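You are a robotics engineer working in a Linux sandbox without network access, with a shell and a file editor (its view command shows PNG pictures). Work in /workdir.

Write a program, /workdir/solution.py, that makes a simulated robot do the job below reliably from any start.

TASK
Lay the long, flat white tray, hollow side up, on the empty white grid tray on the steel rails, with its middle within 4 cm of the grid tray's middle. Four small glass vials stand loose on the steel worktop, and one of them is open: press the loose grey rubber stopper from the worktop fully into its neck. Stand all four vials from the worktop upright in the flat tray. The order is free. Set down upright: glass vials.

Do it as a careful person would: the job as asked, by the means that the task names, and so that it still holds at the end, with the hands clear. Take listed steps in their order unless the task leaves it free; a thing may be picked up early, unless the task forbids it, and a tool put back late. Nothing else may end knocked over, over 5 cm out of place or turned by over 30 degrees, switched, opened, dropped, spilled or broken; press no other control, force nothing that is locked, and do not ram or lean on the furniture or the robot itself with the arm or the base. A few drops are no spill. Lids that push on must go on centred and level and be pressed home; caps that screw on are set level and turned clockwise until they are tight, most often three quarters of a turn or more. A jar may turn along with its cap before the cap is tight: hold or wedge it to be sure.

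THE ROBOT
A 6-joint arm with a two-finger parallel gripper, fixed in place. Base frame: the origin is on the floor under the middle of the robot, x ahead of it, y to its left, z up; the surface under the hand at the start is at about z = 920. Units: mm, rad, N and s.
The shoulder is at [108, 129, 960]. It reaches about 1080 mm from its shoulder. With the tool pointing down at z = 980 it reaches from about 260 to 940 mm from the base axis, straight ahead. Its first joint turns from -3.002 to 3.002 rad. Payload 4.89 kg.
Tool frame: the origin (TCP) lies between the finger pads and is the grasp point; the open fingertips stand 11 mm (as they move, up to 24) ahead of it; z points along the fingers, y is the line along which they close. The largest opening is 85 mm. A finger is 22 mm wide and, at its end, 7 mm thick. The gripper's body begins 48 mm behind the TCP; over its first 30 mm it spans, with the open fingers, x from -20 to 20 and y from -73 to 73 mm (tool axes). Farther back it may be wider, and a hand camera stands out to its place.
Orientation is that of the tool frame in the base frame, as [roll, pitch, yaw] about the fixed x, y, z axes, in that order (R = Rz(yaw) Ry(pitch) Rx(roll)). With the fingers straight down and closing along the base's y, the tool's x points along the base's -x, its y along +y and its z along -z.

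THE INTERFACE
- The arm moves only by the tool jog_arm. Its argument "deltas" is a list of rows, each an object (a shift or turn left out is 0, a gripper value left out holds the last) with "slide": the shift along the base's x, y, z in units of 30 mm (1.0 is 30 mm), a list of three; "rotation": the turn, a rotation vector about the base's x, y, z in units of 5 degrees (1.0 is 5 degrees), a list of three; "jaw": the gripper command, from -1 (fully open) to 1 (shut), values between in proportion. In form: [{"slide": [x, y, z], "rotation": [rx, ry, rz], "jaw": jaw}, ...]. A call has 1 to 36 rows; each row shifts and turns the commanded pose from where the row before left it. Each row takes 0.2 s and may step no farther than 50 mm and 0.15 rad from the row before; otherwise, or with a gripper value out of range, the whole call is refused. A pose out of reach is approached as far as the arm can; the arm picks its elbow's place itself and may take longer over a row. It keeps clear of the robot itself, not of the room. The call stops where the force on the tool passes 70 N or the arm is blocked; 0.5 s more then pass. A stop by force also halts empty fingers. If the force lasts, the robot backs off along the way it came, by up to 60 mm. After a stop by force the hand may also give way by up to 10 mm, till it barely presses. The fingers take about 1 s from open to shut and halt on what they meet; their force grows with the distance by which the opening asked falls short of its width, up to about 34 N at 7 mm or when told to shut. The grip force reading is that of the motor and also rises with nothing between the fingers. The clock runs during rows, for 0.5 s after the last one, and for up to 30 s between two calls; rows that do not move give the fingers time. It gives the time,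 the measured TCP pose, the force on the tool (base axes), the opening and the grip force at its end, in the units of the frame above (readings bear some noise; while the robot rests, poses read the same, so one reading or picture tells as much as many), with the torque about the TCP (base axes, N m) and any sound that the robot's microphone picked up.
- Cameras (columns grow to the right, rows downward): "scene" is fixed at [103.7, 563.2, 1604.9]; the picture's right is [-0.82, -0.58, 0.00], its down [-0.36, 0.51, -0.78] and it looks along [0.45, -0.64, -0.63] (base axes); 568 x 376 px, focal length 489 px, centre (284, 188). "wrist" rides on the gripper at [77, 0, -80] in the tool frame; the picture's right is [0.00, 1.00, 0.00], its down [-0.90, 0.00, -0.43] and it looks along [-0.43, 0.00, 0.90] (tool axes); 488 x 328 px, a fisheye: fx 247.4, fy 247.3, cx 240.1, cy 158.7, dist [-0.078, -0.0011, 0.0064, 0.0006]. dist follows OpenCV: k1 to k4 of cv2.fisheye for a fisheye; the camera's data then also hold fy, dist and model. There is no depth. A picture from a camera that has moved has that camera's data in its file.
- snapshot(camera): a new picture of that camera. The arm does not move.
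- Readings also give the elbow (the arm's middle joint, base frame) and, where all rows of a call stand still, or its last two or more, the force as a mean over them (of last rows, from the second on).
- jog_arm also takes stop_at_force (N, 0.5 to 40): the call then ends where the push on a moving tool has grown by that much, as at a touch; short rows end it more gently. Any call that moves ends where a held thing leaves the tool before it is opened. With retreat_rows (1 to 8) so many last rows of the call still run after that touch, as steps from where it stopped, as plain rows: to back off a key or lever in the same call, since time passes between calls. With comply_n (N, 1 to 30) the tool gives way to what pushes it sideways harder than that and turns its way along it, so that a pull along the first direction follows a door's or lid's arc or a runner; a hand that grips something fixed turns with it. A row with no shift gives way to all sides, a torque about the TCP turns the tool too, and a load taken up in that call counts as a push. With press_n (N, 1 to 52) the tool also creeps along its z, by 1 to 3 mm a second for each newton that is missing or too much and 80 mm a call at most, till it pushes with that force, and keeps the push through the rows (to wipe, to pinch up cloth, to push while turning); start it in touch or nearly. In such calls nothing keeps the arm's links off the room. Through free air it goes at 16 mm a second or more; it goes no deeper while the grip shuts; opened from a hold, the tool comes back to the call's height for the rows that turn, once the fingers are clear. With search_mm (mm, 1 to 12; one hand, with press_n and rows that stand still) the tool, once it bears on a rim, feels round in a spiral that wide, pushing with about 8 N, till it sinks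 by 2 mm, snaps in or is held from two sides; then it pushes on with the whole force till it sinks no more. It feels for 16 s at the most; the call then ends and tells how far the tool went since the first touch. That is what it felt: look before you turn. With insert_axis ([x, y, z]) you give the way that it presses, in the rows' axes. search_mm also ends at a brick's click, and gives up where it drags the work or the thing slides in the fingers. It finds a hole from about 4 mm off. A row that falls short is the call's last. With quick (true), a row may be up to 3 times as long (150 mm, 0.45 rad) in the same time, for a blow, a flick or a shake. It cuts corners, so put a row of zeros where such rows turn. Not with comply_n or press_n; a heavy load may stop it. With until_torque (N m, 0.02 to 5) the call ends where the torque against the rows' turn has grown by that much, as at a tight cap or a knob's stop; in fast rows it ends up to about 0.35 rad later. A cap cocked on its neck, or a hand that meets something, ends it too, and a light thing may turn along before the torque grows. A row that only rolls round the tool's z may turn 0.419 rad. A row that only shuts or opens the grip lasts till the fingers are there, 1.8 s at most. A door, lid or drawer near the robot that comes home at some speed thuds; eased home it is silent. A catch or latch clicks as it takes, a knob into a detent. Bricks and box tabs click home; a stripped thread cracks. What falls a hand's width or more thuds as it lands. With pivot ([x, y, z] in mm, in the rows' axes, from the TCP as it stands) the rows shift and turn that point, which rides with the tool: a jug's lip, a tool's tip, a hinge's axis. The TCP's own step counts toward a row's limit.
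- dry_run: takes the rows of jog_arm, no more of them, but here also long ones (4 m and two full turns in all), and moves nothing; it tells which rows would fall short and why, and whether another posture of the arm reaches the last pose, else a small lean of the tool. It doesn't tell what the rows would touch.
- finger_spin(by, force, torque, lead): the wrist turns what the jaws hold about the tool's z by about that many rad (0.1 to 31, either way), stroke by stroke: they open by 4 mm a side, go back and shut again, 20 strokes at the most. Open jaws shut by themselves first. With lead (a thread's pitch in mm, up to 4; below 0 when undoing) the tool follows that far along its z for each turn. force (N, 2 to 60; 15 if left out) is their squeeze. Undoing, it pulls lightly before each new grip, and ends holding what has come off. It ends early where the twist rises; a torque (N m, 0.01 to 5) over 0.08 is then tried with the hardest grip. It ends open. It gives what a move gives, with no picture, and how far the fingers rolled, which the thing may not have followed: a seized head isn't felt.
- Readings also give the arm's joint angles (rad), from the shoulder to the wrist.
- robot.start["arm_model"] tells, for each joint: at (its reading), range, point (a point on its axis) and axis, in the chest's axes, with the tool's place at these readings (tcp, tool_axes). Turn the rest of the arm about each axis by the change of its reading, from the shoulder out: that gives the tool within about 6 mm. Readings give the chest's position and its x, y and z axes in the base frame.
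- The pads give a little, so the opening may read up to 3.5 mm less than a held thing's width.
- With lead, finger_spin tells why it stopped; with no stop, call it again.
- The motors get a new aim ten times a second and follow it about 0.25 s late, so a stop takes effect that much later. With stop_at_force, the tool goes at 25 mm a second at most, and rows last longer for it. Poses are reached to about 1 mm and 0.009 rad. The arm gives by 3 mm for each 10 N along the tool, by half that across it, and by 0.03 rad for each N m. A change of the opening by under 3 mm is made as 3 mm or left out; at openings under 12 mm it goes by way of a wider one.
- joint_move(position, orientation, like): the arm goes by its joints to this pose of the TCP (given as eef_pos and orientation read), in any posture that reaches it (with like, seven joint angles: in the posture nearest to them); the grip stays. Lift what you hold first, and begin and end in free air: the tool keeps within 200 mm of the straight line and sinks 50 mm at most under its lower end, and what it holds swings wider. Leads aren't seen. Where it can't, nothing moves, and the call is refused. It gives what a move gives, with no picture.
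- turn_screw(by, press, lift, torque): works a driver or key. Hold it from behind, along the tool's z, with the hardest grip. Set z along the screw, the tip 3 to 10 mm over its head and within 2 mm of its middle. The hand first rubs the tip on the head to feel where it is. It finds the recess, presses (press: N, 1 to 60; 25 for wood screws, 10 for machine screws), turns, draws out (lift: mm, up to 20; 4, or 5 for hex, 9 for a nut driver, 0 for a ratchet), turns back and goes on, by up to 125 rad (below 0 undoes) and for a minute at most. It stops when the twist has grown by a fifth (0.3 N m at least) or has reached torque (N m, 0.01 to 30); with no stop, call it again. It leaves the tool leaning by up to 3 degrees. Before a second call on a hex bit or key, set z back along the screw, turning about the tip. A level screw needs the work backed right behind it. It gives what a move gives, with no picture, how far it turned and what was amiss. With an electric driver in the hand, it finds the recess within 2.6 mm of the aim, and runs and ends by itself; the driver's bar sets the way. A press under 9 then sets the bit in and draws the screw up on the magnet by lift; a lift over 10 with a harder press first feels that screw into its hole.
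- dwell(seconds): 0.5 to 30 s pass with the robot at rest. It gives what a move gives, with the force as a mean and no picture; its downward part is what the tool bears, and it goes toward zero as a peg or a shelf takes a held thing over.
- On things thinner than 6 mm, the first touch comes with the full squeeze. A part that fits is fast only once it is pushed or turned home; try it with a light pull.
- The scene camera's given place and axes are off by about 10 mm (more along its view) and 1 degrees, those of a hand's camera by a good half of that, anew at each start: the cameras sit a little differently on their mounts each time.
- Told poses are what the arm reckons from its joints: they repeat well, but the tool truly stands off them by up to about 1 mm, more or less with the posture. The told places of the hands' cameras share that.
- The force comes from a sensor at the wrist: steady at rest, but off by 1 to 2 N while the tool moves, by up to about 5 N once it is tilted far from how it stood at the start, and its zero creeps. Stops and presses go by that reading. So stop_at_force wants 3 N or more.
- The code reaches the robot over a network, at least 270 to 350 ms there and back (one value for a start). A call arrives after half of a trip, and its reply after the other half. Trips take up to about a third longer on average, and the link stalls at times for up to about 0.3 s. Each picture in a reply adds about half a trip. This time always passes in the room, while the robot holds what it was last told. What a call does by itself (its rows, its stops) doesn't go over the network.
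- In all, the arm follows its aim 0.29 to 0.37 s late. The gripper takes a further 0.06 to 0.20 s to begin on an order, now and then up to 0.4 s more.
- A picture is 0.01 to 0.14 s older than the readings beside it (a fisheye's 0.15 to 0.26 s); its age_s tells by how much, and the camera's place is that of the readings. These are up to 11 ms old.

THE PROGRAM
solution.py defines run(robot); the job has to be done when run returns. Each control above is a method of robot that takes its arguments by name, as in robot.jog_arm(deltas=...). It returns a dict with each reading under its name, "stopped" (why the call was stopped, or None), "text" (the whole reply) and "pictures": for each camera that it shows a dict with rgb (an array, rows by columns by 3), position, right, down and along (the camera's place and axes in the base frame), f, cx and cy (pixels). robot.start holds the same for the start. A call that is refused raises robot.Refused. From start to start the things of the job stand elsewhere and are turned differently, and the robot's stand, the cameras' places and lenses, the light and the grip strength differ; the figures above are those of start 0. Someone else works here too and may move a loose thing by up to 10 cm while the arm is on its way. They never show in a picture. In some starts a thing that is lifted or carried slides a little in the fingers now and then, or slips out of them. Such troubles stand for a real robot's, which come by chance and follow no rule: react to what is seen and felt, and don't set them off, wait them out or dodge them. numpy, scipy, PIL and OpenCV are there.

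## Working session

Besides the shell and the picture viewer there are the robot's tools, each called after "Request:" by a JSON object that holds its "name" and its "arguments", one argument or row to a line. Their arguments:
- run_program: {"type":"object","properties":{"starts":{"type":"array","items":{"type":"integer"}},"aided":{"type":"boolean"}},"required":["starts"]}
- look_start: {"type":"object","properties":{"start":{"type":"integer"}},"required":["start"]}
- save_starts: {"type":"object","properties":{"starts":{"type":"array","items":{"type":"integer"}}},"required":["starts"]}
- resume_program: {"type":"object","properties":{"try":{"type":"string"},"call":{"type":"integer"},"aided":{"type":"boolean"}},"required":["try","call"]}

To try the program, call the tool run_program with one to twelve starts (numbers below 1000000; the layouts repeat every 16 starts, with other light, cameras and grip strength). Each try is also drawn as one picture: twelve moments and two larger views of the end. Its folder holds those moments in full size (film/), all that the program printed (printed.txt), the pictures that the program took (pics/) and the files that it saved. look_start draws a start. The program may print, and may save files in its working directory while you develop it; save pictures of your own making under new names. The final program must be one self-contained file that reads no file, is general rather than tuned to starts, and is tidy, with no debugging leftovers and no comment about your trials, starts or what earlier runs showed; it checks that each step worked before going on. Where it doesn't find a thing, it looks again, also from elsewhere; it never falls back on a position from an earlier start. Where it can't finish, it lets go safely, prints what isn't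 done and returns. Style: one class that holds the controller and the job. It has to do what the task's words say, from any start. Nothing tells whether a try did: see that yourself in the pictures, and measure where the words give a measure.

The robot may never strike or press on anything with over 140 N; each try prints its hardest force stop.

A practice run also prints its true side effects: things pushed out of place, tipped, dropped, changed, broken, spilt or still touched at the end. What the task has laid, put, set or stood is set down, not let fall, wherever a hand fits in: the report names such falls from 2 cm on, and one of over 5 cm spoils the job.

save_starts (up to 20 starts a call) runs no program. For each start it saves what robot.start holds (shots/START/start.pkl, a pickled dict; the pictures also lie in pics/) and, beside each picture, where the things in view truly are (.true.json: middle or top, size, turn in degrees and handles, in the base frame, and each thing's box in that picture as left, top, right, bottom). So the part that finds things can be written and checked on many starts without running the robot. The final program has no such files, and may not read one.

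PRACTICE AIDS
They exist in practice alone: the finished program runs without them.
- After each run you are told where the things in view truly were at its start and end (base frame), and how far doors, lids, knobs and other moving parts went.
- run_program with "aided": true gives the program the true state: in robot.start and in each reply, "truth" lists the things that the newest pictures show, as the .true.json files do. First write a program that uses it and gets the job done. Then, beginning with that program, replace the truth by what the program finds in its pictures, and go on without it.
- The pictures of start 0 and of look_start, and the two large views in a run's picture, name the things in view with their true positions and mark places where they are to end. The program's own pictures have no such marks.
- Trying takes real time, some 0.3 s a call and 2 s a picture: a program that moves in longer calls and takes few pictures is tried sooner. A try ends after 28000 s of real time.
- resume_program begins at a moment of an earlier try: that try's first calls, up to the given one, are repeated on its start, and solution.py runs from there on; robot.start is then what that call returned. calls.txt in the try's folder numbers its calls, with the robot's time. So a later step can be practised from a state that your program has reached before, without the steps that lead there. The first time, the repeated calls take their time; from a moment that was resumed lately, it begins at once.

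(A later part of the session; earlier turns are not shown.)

```bash
cd /workdir && wc -l dev/main.py dev/trace.py && cat dev/main.py | sed -n 1,420p
```

```text
  728 dev/main.py
   50 dev/trace.py
  778 total
"""Stopper the open vial, lay the flat tray on the grid tray and stand the four vials in it.

Everything is found with the wrist camera, by matching the things' known outlines in several
views at once. Heights are felt by touch. Units: mm, rad, N.
"""
from types import SimpleNamespace

import cv2
import numpy as np
from scipy import ndimage
from scipy.optimize import least_squares
from scipy.spatial.transform import Rotation

# The robot.
WORKTOP_Z = 920.0       # first guess, until the fingers have touched it
FULL_OPENING = 85.0
TIP_REACH = 24.0        # of nearly shut fingertips beyond the TCP
CAMERA_SETBACK = 77.0
ARM_REACH = 915.0       # from the base axis, fingers down, at working height
ROW_TIME = 0.2
FINGERS_DOWN = Rotation.from_euler("y", np.pi)

# Heights of the TCP over the worktop.
SURVEY_HEIGHT = 235.0
LOOK_HEIGHT = 140.0

# The things.
VIAL_COUNT = 4
VIAL_HEIGHT, VIAL_WIDTH = 48.0, 25.0
STOPPER_HEIGHT, STOPPER_WIDTH, FLANGE = 10.0, 19.0, 3.0
TRAY_HALF = np.array([161.0, 47.0])
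TRAY_HEIGHT, TRAY_FLOOR, TRAY_WALL, TRAY_WALL_MIDDLE = 18.0, 5.0, 22.0, 36.0
TRAY_STEPS = ((149.5, 36.0), (136.0, 25.0))     # half sizes of the two shaded steps inside
GRID_HALF, GRID_HEIGHT = np.array([116.0, 110.0]), 28.0
GRID_PITCH, GRID_HOLE_RADIUS = (36.6, 32.6), 14.0
SLOT_PITCH, SLOT_LIMIT = 38.0, 114.0

# How far over a thing's foot the fingertips end when they hold it.
STOPPER_GRIP, VIAL_GRIP, TRAY_GRIP = 5.0, 13.0, 7.5
CARRY_HEIGHT = 60.0     # of a carried thing's foot: clears standing vials


def unit(angle):
    return np.stack([np.cos(angle), np.sin(angle)], -1)


def wrap(angle, period=2 * np.pi):
    return (angle + period / 2) % period - period / 2


def distance(a, b):
    return np.linalg.norm(np.subtract(a, b), axis=-1)


def at_height(xy, z):
    xy = np.asarray(xy, float)
    return np.concatenate([xy, np.broadcast_to(z, xy.shape[:-1])[..., None]], -1)


def in_frame(xy, origin, heading):
    """Points as (along, across) in a frame with that origin and heading."""
    return np.subtract(xy, origin) @ unit(np.array([heading, heading + np.pi / 2])).T


def lattice(centre, half, step):
    counts = np.round(np.broadcast_to(half, 2) / step)
    axes = [c + step * np.arange(-n, n + 1) for c, n in zip(centre, counts)]
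    return np.stack(np.meshgrid(*axes, indexing="ij"), -1)


def best_index(scores):
    return np.unravel_index(np.argmax(scores), scores.shape)


def round_outline(sections, far, near, flanks):
    """The outline of an upright round thing, as probes (radius, height, degrees, side).

    Degrees count from the direction away from the camera. The sections (radius, height) are
    the circles that can hide a probe; it is then pushed out to their edge.
    """
    probes = [(*far, angle, 0) for angle in range(-44, 45, 22)]
    probes += [(*near, angle, 1) for angle in range(136, 225, 22)]
    probes += [(radius, height, sign * angle, side)
               for radius, height, angle in flanks for sign, side in ((1, 2), (-1, 3))]
    return SimpleNamespace(sections=sections, probes=np.array(probes, float))


STOPPER = round_outline([(9.5, 10), (9.5, 7), (6, 1)], far=(9.5, 10), near=(9.5, 7),
                        flanks=[(9.5, 8.5, angle) for angle in (68, 90, 112)])
VIAL = round_outline([(12.4, 33), (9.7, 49)], far=(12.4, 33), near=(12, 1.5),
                     flanks=[(12.4, 33, 65), (12.4, 31, 88), (12.4, 22, 92), (12.4, 13, 92),
                             (12.4, 3, 98), (12.2, 2, 117)])


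def tray_drawing(spots):
    """Masks of the flat tray's body and shaded lines, and how much each place counts."""
    size = np.abs(spots)
    lines = np.any([np.abs((size - step).max(-1)) < 1.7 for step in TRAY_STEPS], 0)
    return (size < TRAY_HALF).all(-1), lines, np.where(size[..., 0] > 125, 2.5, 1.0)


def grid_drawing(spots):
    """Masks of the grid tray's body and its five by six holes, and how much each place counts."""
    size, pitch = np.abs(spots), np.array(GRID_PITCH)
    off_hole = (size + pitch * (0.5, 0)) % pitch - pitch / 2
    holes = (distance(off_hole, 0) < GRID_HOLE_RADIUS) & (size < pitch * (2.5, 3)).all(-1)
    return (size < GRID_HALF).all(-1), holes, 1.0


def fine_detail(image, step):
    """What is left of a map (step mm a cell, NaN where unseen) without its broad shading."""
    seen, known = np.isfinite(image).astype(np.float32), np.nan_to_num(image)
    known_sum, seen_sum = (cv2.GaussianBlur(m, (0, 0), 4 / step) for m in (known, seen))
    return (known - known_sum / (seen_sum + 1e-6)) * seen


class VialJob:
    """The controller and the job. A step that goes wrong raises RuntimeError and is retried."""

    def __init__(self, robot):
        self.robot = robot
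        self.reading = robot.start
        self.table = WORKTOP_Z
        self.mount = np.zeros(6)        # the wrist camera's true shift and turn on its mount
        self.sightings = []             # (view, pixel) of the loose stopper, for the mount
        self.held = None
        self.views, self.surveys, self.stale = [], 0, True
        self.vials, self.stoppers, self.tray, self.grid = [], [], None, None
        self.stoppered = False

    # ------------------------------------------------------------------ the arm

    @property
    def tcp(self):
        return np.array(self.reading["eef_pos"], float)

    @property
    def attitude(self):
        """The tool's yaw, pitch and roll from fingers straight down."""
        tool = Rotation.from_euler("xyz", self.reading["orientation"])
        return (tool * FINGERS_DOWN.inv()).as_euler("ZYX")

    @property
    def opening(self):
        return self.reading["gripper_width"]

    def jog(self, rows, **options):
        """Run the rows and tell why they stopped, if they did."""
        self.reading = self.robot.jog_arm(deltas=rows, **options)
        if self.held and self.opening < self.held.width - 6:
            name, self.held = self.held.name, None
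            raise RuntimeError(f"the {name} slipped out of the fingers")
        return self.reading["stopped"]

    def rows_to(self, xy, z, yaw, speed, pitch=0.0):
        """Rows along a straight line from the measured pose, eased at both ends."""
        shift, start = at_height(xy, z) - self.tcp, self.attitude
        turn = np.array([start[0] if yaw is None else yaw, pitch, 0.0]) - start
        count = max(distance(shift, 0) / (speed * ROW_TIME), distance(turn, 0) / 0.13)
        count = int(min(np.ceil(count) + 2 * (count > 1), 35)) or 1
        shares = np.minimum(np.minimum(np.arange(count), np.arange(count)[::-1]) + 1, 3.0)
        shares /= shares.sum()
        path = Rotation.from_euler("ZYX", start + np.outer(np.cumsum(np.r_[0, shares]), turn))
        turns = (path[1:] * path[:-1].inv()).as_rotvec(degrees=True)
        return [{"slide": (shift * share / 30).tolist(), "rotation": (step / 5).tolist()}
                for share, step in zip(shares, turns)]

    def move(self, xy, z, yaw=None, speed=220.0, pitch=0.0):
        """Move through free air and come to rest."""
        stopped = self.jog(self.rows_to(xy, z, yaw, speed, pitch) + [{}])
        if stopped:
            raise RuntimeError(f"a move ended early ({stopped})")

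    def align(self, xy, z, yaw):
        """Move, then correct what the arm misses."""
        for _ in range(4):
            self.move(xy, z, yaw, speed=100.0)
            if distance(self.tcp[:2], xy) < 0.4 and abs(self.tcp[2] - z) < 0.6:
                break

    def rise(self, z):
        if self.tcp[2] < z - 3:
            self.move(self.tcp[:2], z, speed=80.0)

    def travel(self, xy, z, yaw):
        """Go to a place over the things, rising first."""
        self.rise(min(z, self.table + LOOK_HEIGHT) - 10)
        self.move(xy, z, yaw)

    def lower(self, xy, z, yaw, speed=22.0):
        """Go down toward z, and tell whether something stopped the hand on the way."""
        for _ in range(4):
            before = self.tcp[2]
            if not self.jog(self.rows_to(xy, z, yaw, speed), stop_at_force=4.0):
                return False
            if before - self.tcp[2] < 1.0:
                break
        return True

    def set_jaws(self, opening):
        self.jog([{"jaw": float(np.clip(1 - 2 * opening / FULL_OPENING, -1, 1))}])

    def grip(self, name, width, floor):
        """Close on a thing that stands on that floor, and check that it is held."""
        self.set_jaws(width - 9)
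        if not width - 4.5 < self.opening < width + 3:
            self.set_jaws(width + 14)
            raise RuntimeError(f"the fingers missed the {name}")
        self.held = SimpleNamespace(name=name, width=width, source=self.tcp[:2],
                                    yaw=self.attitude[0], hang=self.tcp[2] - floor)

    def carry(self, xy, foot, yaw, speed=150.0):
        """Move the held thing, with its foot at that height."""
        self.move(xy, foot + self.held.hang, yaw, speed)

    def set_down(self, xy, floor, yaw):
        """Lower the held thing until it bears on the floor, let go and rise."""
        z = floor + self.held.hang
        if not self.lower(xy, z - 6, yaw, speed=15.0):
            raise RuntimeError(f"nothing bore the {self.held.name}")
        if self.tcp[2] > z + 15:
            raise RuntimeError(f"something is in the way under the {self.held.name}")
        self.let_go()

    def let_go(self):
        width, self.held = self.held.width, None
        self.set_jaws(width + 16)
        self.rise(self.tcp[2] + 60)

    def free_yaw(self, xy, opening):
        """A yaw for gripping at xy that keeps the fingers off the neighbours.

        Toward the worktop's ends the hand turns its narrow side to the equipment there.
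        """
        liked = np.clip(2 * np.arctan2(xy[1], xy[0]), -np.pi / 2, np.pi / 2)
        yaws = np.radians(np.arange(-90, 91, 10))
        return min(yaws, key=lambda yaw: 4 * abs(yaw - liked)
                   - min(self.clearance(xy, yaw, opening), 18.0))

    def clearance(self, xy, yaw, opening, mind_tray=True):
        """The room between the lowered fingers and the nearest other thing."""
        others = [thing.xy for thing in self.vials + self.stoppers if distance(thing.xy, xy) > 15]
        gaps = np.abs(in_frame(np.reshape(others, (-1, 2)), xy, yaw)) - (12, opening / 2 + 18)
        room = np.min(distance(np.maximum(gaps, 0), 0) - VIAL_WIDTH / 2, initial=np.inf)
        if mind_tray and self.tray:
            tips = xy + np.outer((-1, 1), unit(yaw + np.pi / 2)) * (opening / 2 + 4)
            gaps = np.abs(in_frame(tips, self.tray.xy, self.tray.heading)) - TRAY_HALF
            room = min(room, gaps.max(-1).min() - 8)
        return room

    # ------------------------------------------------------------------ the camera

    def picture(self):
        """A wrist picture as log brightness, NaN where the hand or the lens's rim hides it."""
        lens = self.robot.snapshot(camera="wrist")["pictures"]["wrist"]
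        grey = cv2.cvtColor(lens["rgb"], cv2.COLOR_RGB2GRAY).astype(np.float32)
        rows, columns = np.indices(grey.shape)
        aside, below = np.abs(columns - lens["cx"]), rows - lens["cy"]
        past_hand = (below < 28) | (aside > 125 + 1.3 * (below - 32))
        if not self.held:
            past_hand |= (aside < 0.7 * self.opening) & (below < 135)
        seen = past_hand & (np.hypot(aside, below) < 242)
        axes = np.array([lens["right"], lens["down"], lens["along"]]).T
        whole = np.log(grey + 15)
        return SimpleNamespace(lens=lens, whole=whole, light=np.where(seen, whole, np.nan),
                               axes=Rotation.from_matrix(axes).as_matrix())

    def look(self, xy, height, yaw):
        """A picture with the TCP over xy, or as near to it as the arm reaches."""
        if not self.held and self.opening < FULL_OPENING - 5:
            self.rise(self.table + 115)
            self.set_jaws(FULL_OPENING)
        reach = ARM_REACH - 0.45 * max(height - 90, 0)
        self.travel(np.multiply(xy, min(1, reach / distance(xy, 0))), self.table + height, yaw)
        return self.picture()

    def eye(self, view):
        return view.lens["position"] + view.axes @ self.mount[:3]

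    def project(self, view, points):
        """Pixels of base-frame points in the fisheye."""
        lens = view.lens
        ray = (points - self.eye(view)) @ view.axes @ Rotation.from_rotvec(self.mount[3:]).as_matrix()
        off_axis = np.hypot(ray[..., 0], ray[..., 1]) + 1e-6
        angle = np.arctan2(off_axis, ray[..., 2])
        scale = angle * np.polyval([*lens["dist"][::-1], 1.0], angle ** 2) / off_axis
        return ray[..., :2] * scale[..., None] * (lens["f"], lens["fy"]) + (lens["cx"], lens["cy"])

    def sample(self, view, xy, z):
        """The view's log brightness at points of the plane z."""
        pixels = self.project(view, at_height(xy, z))
        return ndimage.map_coordinates(view.light, [pixels[..., 1], pixels[..., 0]],
                                       order=1, cval=np.nan)

    def dullest(self, views, xy, z):
        """The least brightness over the views: steel loses its glare, white stays white."""
        return np.fmin.reduce([self.sample(view, xy, z) for view in views])

    # ------------------------------------------------------------------ round things

    def outline_steps(self, view, shape, spots, floor, gap):
        """How much brighter it is just outside than just inside the outline, for each probe."""
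        eye = self.eye(view)
        depth, away = eye[2] - floor, spots - eye[:2]
        radius, height, degrees, _ = shape.probes.T
        angle = np.radians(degrees)
        normal = unit(np.arctan2(away[:, 1:], away[:, :1]) + angle)
        zoom = depth / (depth - height)
        extent = radius * zoom
        for section_radius, section_height in shape.sections:
            section_zoom = depth / (depth - section_height)
            lead = distance(away, 0)[:, None] * (section_zoom - zoom)
            room = (section_radius * section_zoom) ** 2 - (lead * np.sin(angle)) ** 2
            edge = lead * np.cos(angle) + np.sqrt(np.abs(room))
            extent = np.maximum(extent, np.where(room > 0, edge, 0))
        edge = eye[:2] + away[:, None] * zoom[:, None] + extent[..., None] * normal
        return (self.sample(view, edge + gap * normal, floor)
                - self.sample(view, edge - gap * normal, floor))

    def evidence(self, views, shape, spots, floor, gap, full_step):
        """For each spot and each of the outline's four sides, how well it shows (-1 to 1)."""
        flat = spots.reshape(-1, 2)
        sides = np.eye(4)[shape.probes[:, 3].astype(int)]
        sides /= sides.sum(0)
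        total, weight = np.zeros((2, len(flat), 4))
        for view in views:
            eye = self.eye(view)
            steepness = 1 - (distance(flat, eye[:2]) / (eye[2] - floor)) ** 2
            use = steepness > 0
            steps = self.outline_steps(view, shape, flat[use], floor, gap)
            total[use] += steepness[use, None] * (np.tanh(np.nan_to_num(steps) / full_step) @ sides)
            weight[use] += steepness[use, None] * (np.isfinite(steps) @ sides)
        return (total / (weight + 0.3)).reshape(spots.shape[:-1] + (4,))

    def likeness(self, views, shape, spots, floor, gap=1.6):
        """How much the views show the shape at the spots; the weaker sides count most."""
        sides = self.evidence(views, shape, spots, floor, gap, 0.12)
        return np.sort(sides, -1) @ (0.25, 0.45, 0.2, 0.1)

    def locate(self, views, shape, xy, floor, within):
        """The best fit of the shape near xy, to a fraction of a pixel."""
        spots = lattice(xy, within, 1.0)
        scores = self.likeness(views, shape, spots, floor)
        xy = spots[best_index(scores)]
        for half, step in ((1.8, 0.6), (0.6, 0.15)):
            spots = lattice(xy, half, step)
            fits = self.evidence(views, shape, spots, floor, 1.2, 0.25).mean(-1)
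            xy = spots[best_index(ndimage.uniform_filter(fits, 3, mode="nearest"))]
        return SimpleNamespace(xy=xy, floor=floor, score=scores.max())

    def detect(self, views, shape, spots, floor, least):
        """The places among the spots where the shape shows, best first."""
        scores, found = self.likeness(views, shape, spots, floor, gap=1.8), []
        while len(found) < 10 and scores.max(initial=0) > 0.6 * least:
            found.append(self.locate(views, shape, spots[np.argmax(scores)], floor, 3))
            scores[distance(spots, found[-1].xy) < 20] = 0
        return sorted((f for f in found if f.score > least), key=lambda f: -f.score)

    def lid_shade(self, views, vial):
        """How much darker than its surroundings a vial's top is: a stopper is, a glass lip isn't."""
        ring, z = unit(np.arange(16) * np.pi / 8), vial.floor + VIAL_HEIGHT + 1.5
        shades = np.array([self.sample(view, vial.xy + 20 * ring, z)
                           - self.sample(view, vial.xy + 7.5 * ring, z) for view in views])
        return np.median(shades[np.isfinite(shades)]) if np.isfinite(shades).any() else 0.0

    # ------------------------------------------------------------------ flat things

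    def match(self, views, drawing, z, centre, half, step, headings):
        """The place and heading at which a white thing's drawing fits the views best."""
        local = lattice((0, 0), 184, step)
        margin = len(local) // 2
        spots = lattice(centre, np.add(half, margin * step), step)
        maps = [self.sample(view, spots, z) for view in views]
        weights = np.array([np.isfinite(m) / (1 + (distance(spots, e[:2]) / (e[2] - z)) ** 2) ** 2
                            for m, e in zip(maps, map(self.eye, views))])
        details = np.array([np.tanh(fine_detail(m, step) / 0.04) for m in maps])
        detail = np.float32((details * weights).sum(0) / (weights.sum(0) + 0.1))
        dull = np.fmin.reduce(maps)
        white = np.nan_to_num(np.clip(1 + 2 * (dull - np.nanpercentile(dull, 99)), 0, 1), nan=0.5)
        fits = []
        for heading in headings:
            body, marks, emphasis = drawing(in_frame(local, 0, heading))
            pattern = fine_detail(np.float32(np.where(body, ~marks, 0.6)), step) * emphasis
            scores = (cv2.matchTemplate(detail, np.float32(pattern / np.abs(pattern).sum()), cv2.TM_CCORR)
                      * cv2.matchTemplate(np.float32(white), np.float32(body / body.sum()), cv2.TM_CCORR))
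            row, column = best_index(scores)
            fits.append(SimpleNamespace(xy=spots[row + margin, column + margin], heading=heading,
                                        score=scores[row, column]))
        return max(fits, key=lambda fit: fit.score)

    def find_tray(self, views, floor, centre, half):
        z = floor + TRAY_HEIGHT - 5
        rough = self.match(views, tray_drawing, z, centre, half, 2.0, np.radians(np.arange(-90, 90, 1.5)))
        tray = self.match(views, tray_drawing, z, rough.xy, 6, 1.0,
                          rough.heading + np.radians(np.arange(-2, 2.1, 0.5)))
        tray.floor = floor
        return tray if tray.score > 0.09 else None

    def find_grid(self, views, centre, half):
        grid = self.match(views, grid_drawing, self.table + GRID_HEIGHT, centre, half, 2.0,
                          np.radians(np.arange(-20, 21, 2)))
        return grid if grid.score > 0.09 else None

    # ------------------------------------------------------------------ looking round

    def survey(self):
        """Photograph the worktop along two lanes, from other places each time."""
        shift = np.array([(0, 0), (35, 60), (-30, -50)][self.surveys % 3])
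        stations = np.clip(np.linspace(-470, 500, 6) + shift[1], -500, 510)
        if self.tcp[1] > 0:
            stations = stations[::-1]
        route = [(450 + shift[0], y) for y in stations] + [(670 + shift[0], y) for y in stations[::-1]]
        self.rise(self.table + SURVEY_HEIGHT)
        self.views = [self.look(xy, SURVEY_HEIGHT, 0.0) for xy in route]
        self.surveys += 1
        self.stale = False
        self.read_survey()

    def read_survey(self):
        """Note the tray, the grid tray, and the vials and stoppers on the worktop."""
```

```bash
cd /workdir && sed -n 420,730p dev/main.py; cat dev/trace.py
```

```text
        """Note the tray, the grid tray, and the vials and stoppers on the worktop."""
        spots = lattice((540, 40), (260, 680), 2.5)
        dull = ndimage.median_filter(np.nan_to_num(self.dullest(self.views, spots, self.table)), 11)
        steel = np.median(dull[(np.abs(spots - (540, 40)) < (80, 400)).all(-1)])
        worktop = ndimage.binary_opening(dull > steel - 0.35, np.ones((25, 25)))
        worktop = ndimage.binary_erosion(ndimage.binary_closing(worktop, np.ones((15, 15))), iterations=3)
        self.grid = self.find_grid(self.views, (840, 0), (160, 500)) or self.grid
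        if self.grid:
            worktop &= spots[..., 0] < self.grid.xy[0] - GRID_HALF[0] - 20
        if not self.tray_laid():
            self.tray = self.find_tray(self.views, self.table, (540, 0), (240, 600))
        self.vials = self.detect(self.views, VIAL, spots[worktop], self.table, 0.38)
        for vial in self.vials:
            vial.shade = self.lid_shade(self.views, vial)
            worktop &= distance(spots, vial.xy) > 22
        self.stoppers = [] if self.stoppered or self.held else self.detect(
            self.views, STOPPER, spots[worktop], self.table, 0.6)

    def refresh(self):
        if self.stale:
            self.survey()

    def calibrate(self, stopper):
        """Find how the camera sits on its mount from several sightings of the stopper."""
        self.sightings = []
        for dx, dy, height, degrees in ((0, 0, 210, 0), (50, -60, 140, -45), (0, 0, 120, -90),
                                        (70, 0, 120, 0), (50, 60, 140, 45), (0, 0, 120, 90),
                                        (0, 0, 90, 30)):
            view = self.look(stopper.xy + (dx, dy), height, np.radians(degrees))
            seen = self.locate([view], STOPPER, stopper.xy, self.table, 22)
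            if seen.score < 0.45:
                self.sightings = []
                raise RuntimeError("the stopper isn't where it was seen")
            self.sightings.append((view, self.project(view, self.flange_middle(seen.xy))))
        if self.fit_mount(stopper.xy) > 0.6:
            self.sightings, self.mount = [], np.zeros(6)
            raise RuntimeError("the sightings of the stopper disagree")
        self.read_survey()

    def flange_middle(self, xy):
        return at_height(xy, self.table + STOPPER_HEIGHT - FLANGE / 2)

    def fit_mount(self, xy):
        """Set the mount that best explains the sightings; gives the error left, in pixels."""
        def errors(unknowns):
            self.mount = unknowns[:6]
            misses = [self.project(view, self.flange_middle(unknowns[6:])) - pixel
                      for view, pixel in self.sightings]
            return np.concatenate(misses + [unknowns[:3] * 0.08, unknowns[3:6] * 40])

        fit = least_squares(errors, np.r_[self.mount, xy], x_scale=[1, 1, 1, 4e-3, 4e-3, 4e-3, 1, 1])
        return np.sqrt(np.mean(errors(fit.x)[:-6] ** 2))

    def inspect(self, thing, shape, opening, least):
        """Look closely at a thing from where it is to be gripped; None if it isn't there."""
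        yaw = self.free_yaw(thing.xy, opening)
        views = [self.look(thing.xy, LOOK_HEIGHT + thing.floor - self.table, yaw)]
        seen = self.locate(views, shape, thing.xy, thing.floor, 14)
        if seen.score < least + 0.2:
            views.append(self.look_down_on(thing.xy, yaw))
            seen = self.locate(views, shape, thing.xy, thing.floor, 14)
        if seen.score < least:
            return None
        thing.xy, thing.yaw, thing.views = seen.xy, yaw, views
        return thing

    def look_down_on(self, xy, yaw):
        """A picture with the camera right over xy."""
        yaw = np.clip(yaw, -0.5, 0.5)
        return self.look(xy + (CAMERA_SETBACK - 7) * unit(yaw), LOOK_HEIGHT, yaw)

    def next_vial(self, wanted_open):
        """A vial on the worktop, checked closely; the survey is repeated if things have moved."""
        for _ in range(3):
            self.refresh()
            if wanted_open:
                order = sorted(self.vials, key=lambda v: v.shade - v.score)
            else:
                order = sorted(self.vials, key=lambda v: (v.score < 0.5, distance(v.xy, self.tcp[:2])))
            for vial in order:
                if self.inspect(vial, VIAL, 45.0, 0.36):
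                    vial.shade = self.lid_shade(vial.views, vial)
                    if (vial.shade < 0.25) == wanted_open:
                        return vial
                else:
                    self.vials = [other for other in self.vials if other is not vial]
                    if vial.score > 0.5:
                        break
            self.stale = True
        raise RuntimeError(f"no {'open' if wanted_open else 'stoppered'} vial was found")

    # ------------------------------------------------------------------ the stopper

    def stopper_vial(self):
        self.refresh()
        if not self.stoppers:
            raise RuntimeError("the loose stopper wasn't found")
        if not self.sightings:
            self.calibrate(self.stoppers[0])
        self.next_vial(wanted_open=True)
        self.pick_stopper()
        vial = self.next_vial(wanted_open=True)
        self.insert_stopper(vial)
        self.press_stopper(vial)

    def pick_stopper(self):
        stopper = self.stoppers and self.inspect(self.stoppers[0], STOPPER, 32.0, 0.45)
        if not stopper:
            raise RuntimeError("the stopper isn't where it was seen")
        xy, yaw = stopper.xy, stopper.yaw
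        self.set_jaws(32.0)
        self.align(xy, self.table + TIP_REACH + 22, yaw)
        touched = self.lower(xy, self.table + TIP_REACH - 8, yaw, speed=15.0)
        table = self.tcp[2] - TIP_REACH + 0.5
        if not touched or abs(table - self.table) > 5:
            raise RuntimeError("the fingers didn't come down beside the stopper")
        self.table = table
        self.fit_mount(xy)
        self.align(xy, table + TIP_REACH + STOPPER_GRIP, yaw)
        self.grip("stopper", STOPPER_WIDTH, table)
        self.stoppers = []

    def stopper_lead(self):
        """How far the held stopper's middle lies ahead of the TCP, away from the camera."""
        view = self.picture()
        view.light = view.whole
        yaw, foot = self.attitude[0], self.tcp[2] - self.held.hang
        leads = np.arange(-7, 7, 0.1)
        sides = self.evidence([view], STOPPER, self.tcp[:2] + np.outer(leads, unit(yaw)), foot, 1.2, 0.4)
        return leads[np.argmax(ndimage.uniform_filter1d(sides[:, :2].sum(1), 5))]

    def insert_stopper(self, vial):
        """Lower the held stopper's plug into the vial's neck and let go."""
        yaw, mouth = vial.yaw, self.table + VIAL_HEIGHT
        views = vial.views + ([self.look_down_on(vial.xy, yaw)] if len(vial.views) < 2 else [])
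        for nudge in ((0, 0), (1.5, 0), (-1.5, 0), (0, 1.5), (0, -1.5)):
            seen = self.locate(views, VIAL, vial.xy, self.table, 8)
            if seen.score < 0.36:
                raise RuntimeError("the open vial isn't where it was seen")
            vial.xy = seen.xy
            self.carry(vial.xy, mouth + 25, yaw)
            xy = vial.xy + nudge - self.stopper_lead() * unit(yaw)
            on_lip = mouth + self.held.hang
            self.align(xy, on_lip + 5, yaw)
            if not self.lower(xy, on_lip - 11, yaw, speed=10.0):
                raise RuntimeError("the stopper met no vial")
            if self.tcp[2] < on_lip - 2.2:
                self.let_go()
                return
            views = [self.look_down_on(vial.xy, yaw)]
        raise RuntimeError("the stopper didn't enter the neck")

    def press_stopper(self, vial):
        """Press the stopper home with shut fingertips; it snaps in and then sits lower."""
        if not self.inspect(vial, VIAL, 0.0, 0.45) or self.lid_shade(vial.views, vial) < 0.25:
            raise RuntimeError("the stopper didn't stay in the neck")
        seated = self.table + VIAL_HEIGHT + FLANGE + TIP_REACH
        self.set_jaws(0.0)
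        for force in (35.0, 42.0, 50.0):
            self.align(vial.xy, seated + 12, vial.yaw)
            if not self.lower(vial.xy, seated - 4, vial.yaw, speed=12.0):
                raise RuntimeError("the fingertips missed the stopper")
            self.jog([{}] * 15, press_n=force)
            snapped, low = "snap" in str(self.reading.get("heard")), self.tcp[2] < seated + 0.3
            self.move(self.tcp[:2], self.tcp[2] + 45, vial.yaw, speed=60.0)
            if snapped or (low and force > 35):
                self.stoppered = True
                return
        raise RuntimeError("the stopper didn't go home")

    # ------------------------------------------------------------------ the tray

    def tray_laid(self):
        return bool(self.tray and self.grid and self.tray.floor > self.table + GRID_HEIGHT / 2
                    and distance(self.tray.xy, self.grid.xy) < 32)

    def lay_tray(self):
        self.refresh()
        if not self.tray or not self.grid:
            raise RuntimeError(f"the {'grid tray' if self.tray else 'flat tray'} wasn't found")
        if self.tray_laid():
            return
        side = self.pick_tray()
        yaw = self.grid.heading
        self.carry(self.tcp[:2], self.table + CARRY_HEIGHT, None, speed=50.0)
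        xy = self.grid.xy + side * TRAY_WALL_MIDDLE * unit(yaw + np.pi / 2)
        xy *= min(1, ARM_REACH / distance(xy, 0))
        self.carry(xy, self.table + CARRY_HEIGHT, yaw, speed=120.0)
        self.carry(xy, self.table + GRID_HEIGHT + 18, yaw, speed=50.0)
        self.set_down(xy, self.table + GRID_HEIGHT, yaw)
        self.view_grid()
        if not self.tray_laid():
            raise RuntimeError("the flat tray isn't in the middle of the grid tray")

    def pick_tray(self):
        """Pinch the middle of a long wall; gives which: 1 for the tool's left, -1 for its right."""
        tray = self.tray
        for _ in range(3):
            across = wrap(tray.heading + np.pi / 2, np.pi)
            views = [self.look(tray.xy, LOOK_HEIGHT + 40, yaw) for yaw in (across, wrap(tray.heading, np.pi))]
            before, tray = tray, self.find_tray(views, tray.floor, tray.xy, 120)
            if not tray:
                raise RuntimeError("the flat tray isn't where it was seen")
            if distance(before.xy, tray.xy) < 15:
                break
        self.tray, yaw = tray, wrap(tray.heading, np.pi)
        walls = {side: tray.xy + side * TRAY_WALL_MIDDLE * unit(yaw + np.pi / 2) for side in (1, -1)}
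        side = max(walls, key=lambda s: min(self.clearance(walls[s], yaw, 44.0, mind_tray=False), 25)
                   - s * np.sign(self.grid.xy[1]))
        xy, floor = walls[side], tray.floor + TRAY_FLOOR + TIP_REACH
        self.set_jaws(44.0)
        self.move(xy, self.table + LOOK_HEIGHT - 30, yaw)
        self.align(xy, floor + 30, yaw)
        if not self.lower(xy, floor - 8, yaw, speed=18.0) or self.tcp[2] > floor + 2:
            raise RuntimeError("the fingers didn't come down astride the tray's wall")
        self.move(xy, self.tcp[2] + 2 + TRAY_GRIP - TRAY_FLOOR, yaw)
        self.grip("flat tray", TRAY_WALL + 2, tray.floor)
        return side

    def view_grid(self):
        """Look at the grid tray and note where it and the flat tray on it lie."""
        views = [self.look(self.grid.xy + shift, LOOK_HEIGHT + 60, yaw)
                 for shift, yaw in (((-60, 0), 0.0), ((-70, -20), -0.9))]
        self.grid = self.find_grid(views, self.grid.xy, 110) or self.grid
        self.tray = self.find_tray(views, self.table + GRID_HEIGHT, self.grid.xy, 110)
        return views

    # ------------------------------------------------------------------ the vials

    def vials_in_tray(self):
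        views = self.view_grid()
        if not self.tray_laid():
            raise RuntimeError("the flat tray isn't in the middle of the grid tray")
        spots = lattice(self.tray.xy, 140, 2.0)
        well = (np.abs(in_frame(spots, self.tray.xy, self.tray.heading)) < (128, 16)).all(-1)
        found = self.detect(views, VIAL, spots[well], self.tray.floor + TRAY_FLOOR, 0.45)
        return [vial for vial in found if self.lid_shade(views, vial) > 0.25]

    def stand_vials(self):
        standing = self.vials_in_tray()
        while len(standing) < VIAL_COUNT:
            slot = self.free_slot(standing)
            self.pick_vial(self.next_vial(wanted_open=False))
            floor, yaw = self.tray.floor + TRAY_FLOOR, wrap(self.tray.heading, np.pi)
            self.carry(self.tcp[:2], self.table + CARRY_HEIGHT, None, speed=60.0)
            self.carry(slot, self.table + CARRY_HEIGHT, yaw)
            self.set_down(slot, floor, yaw)
            before, standing = standing, self.vials_in_tray()
            if len(standing) <= len(before):
                raise RuntimeError("a vial isn't standing in the tray")

    def free_slot(self, standing):
        """The farthest free place on the tray's middle line, so that no vial passes over another."""
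        axis = unit(wrap(self.tray.heading, np.pi))
        first = np.clip(ARM_REACH - distance(self.tray.xy, 0), 3 * SLOT_PITCH - SLOT_LIMIT, 1.5 * SLOT_PITCH)
        for along in np.arange(first, -SLOT_LIMIT - 5, -1.0):
            slot = self.tray.xy + along * axis
            if all(distance(slot, vial.xy) > SLOT_PITCH - 2 for vial in standing):
                return slot
        raise RuntimeError("there is no room in the tray")

    def pick_vial(self, vial):
        z = vial.floor + VIAL_GRIP + TIP_REACH
        self.set_jaws(45.0)
        self.align(vial.xy, vial.floor + VIAL_HEIGHT + TIP_REACH + 12, vial.yaw)
        if self.lower(vial.xy, z, vial.yaw):
            raise RuntimeError("something stopped the fingers over a vial")
        self.grip("vial", VIAL_WIDTH, vial.floor)
        self.vials = [other for other in self.vials if other is not vial]

    # ------------------------------------------------------------------ the job

    def recover(self):
        """Put back what is held and lift the hand clear."""
        try:
            if self.held:
                source, yaw = self.held.source, self.held.yaw
                self.rise(self.table + CARRY_HEIGHT + self.held.hang)
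                self.carry(source, self.table + CARRY_HEIGHT, yaw)
                self.lower(source, self.table + self.held.hang - 6, yaw)
                self.let_go()
            self.rise(self.table + LOOK_HEIGHT)
        except (RuntimeError, self.robot.Refused) as trouble:
            print(f"While clearing the hand: {trouble}.")
        self.stale = True

    def attempt(self, step, tries):
        for _ in range(tries):
            try:
                step()
                return True
            except (RuntimeError, self.robot.Refused) as trouble:
                print(f"Trouble: {trouble}.")
                self.recover()
        return False

    def run(self):
        undone = []
        if not self.attempt(self.stopper_vial, 5):
            undone.append("the stopper isn't in the open vial")
        if not self.attempt(self.lay_tray, 5):
            undone.append("the flat tray isn't on the grid tray, and the vials aren't in it")
        elif not self.attempt(self.stand_vials, 6):
            undone.append("not all vials stand in the flat tray")
        print("Not done: " + "; ".join(undone) + "." if undone else "Done.")


def run(robot):
    VialJob(robot).run()


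# ---- development tracing (not part of the final program)
def _trace():
    import builtins, functools
    out = open("trace.txt", "w", buffering=1)
    def fmt(x):
        if isinstance(x, SimpleNamespace):
            return "{" + " ".join(f"{k}={fmt(v)}" for k, v in vars(x).items() if k in ("xy", "score", "heading", "shade", "floor", "yaw", "tilt")) + "}"
        if isinstance(x, (list, tuple)):
            return "[" + " ".join(fmt(v) for v in x) + "]"
        if isinstance(x, np.ndarray):
            return str(np.round(x, 2).tolist()) if x.size < 9 else "arr"
        if isinstance(x, (float, np.floating)):
            return f"{x:.2f}"
        return str(x)
    count = [0]
    def wrap_method(name):
        f = getattr(VialJob, name, None)
        if f is None:
            return
        @functools.wraps(f)
        def g(self, *a, **k):
            try:
                r = f(self, *a, **k)
            finally:
                if name == "jog":
                    count[0] += 1
                    l = self.reading
                    out.write(f"  #{count[0]} t{l['time']:.0f} {l['eef_pos']} att{np.round(np.degrees(self.attitude)).tolist()} F{l['wrist_force']} M{l['moment']} w{l['gripper_width']} g{l['grip_force']} {k or ''} {(l['stopped'] or '')[:90]} {l.get('heard', '')}\n")
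            if name == "picture":
                count[0] += 1
                out.write(f"  #{count[0]} picture\n")
            elif name == "read_survey":
                out.write(f"SURVEY vials {fmt(self.vials)} stoppers {fmt(self.stoppers)} tray {fmt(self.tray)} grid {fmt(self.grid)}\n")
            elif name == "fit_mount":
                out.write(f"MOUNT {fmt(self.mount[:3])} {fmt(np.degrees(self.mount[3:]))} rms {r:.2f} table {self.table:.1f}\n")
            elif name != "jog":
                out.write(f"{name} -> {fmt(r)}\n")
            return r
        setattr(VialJob, name, g)
    for n in ("jog picture read_survey fit_mount inspect next_vial stopper_lead find_tray find_grid vials_in_tray free_slot "
              "pick_tray pick_stopper pick_vial insert_stopper press_stopper lay_tray grip set_down recover "
              "held_vial_pose held_stopper_pose lying_vials stopper_posture raise_vial turn_stopper").split():
        wrap_method(n)
    old = builtins.print
    def p(*a, **k):
        old(*a, **k); old("PRINT", *a, file=out)
    builtins.print = p
_trace()
```

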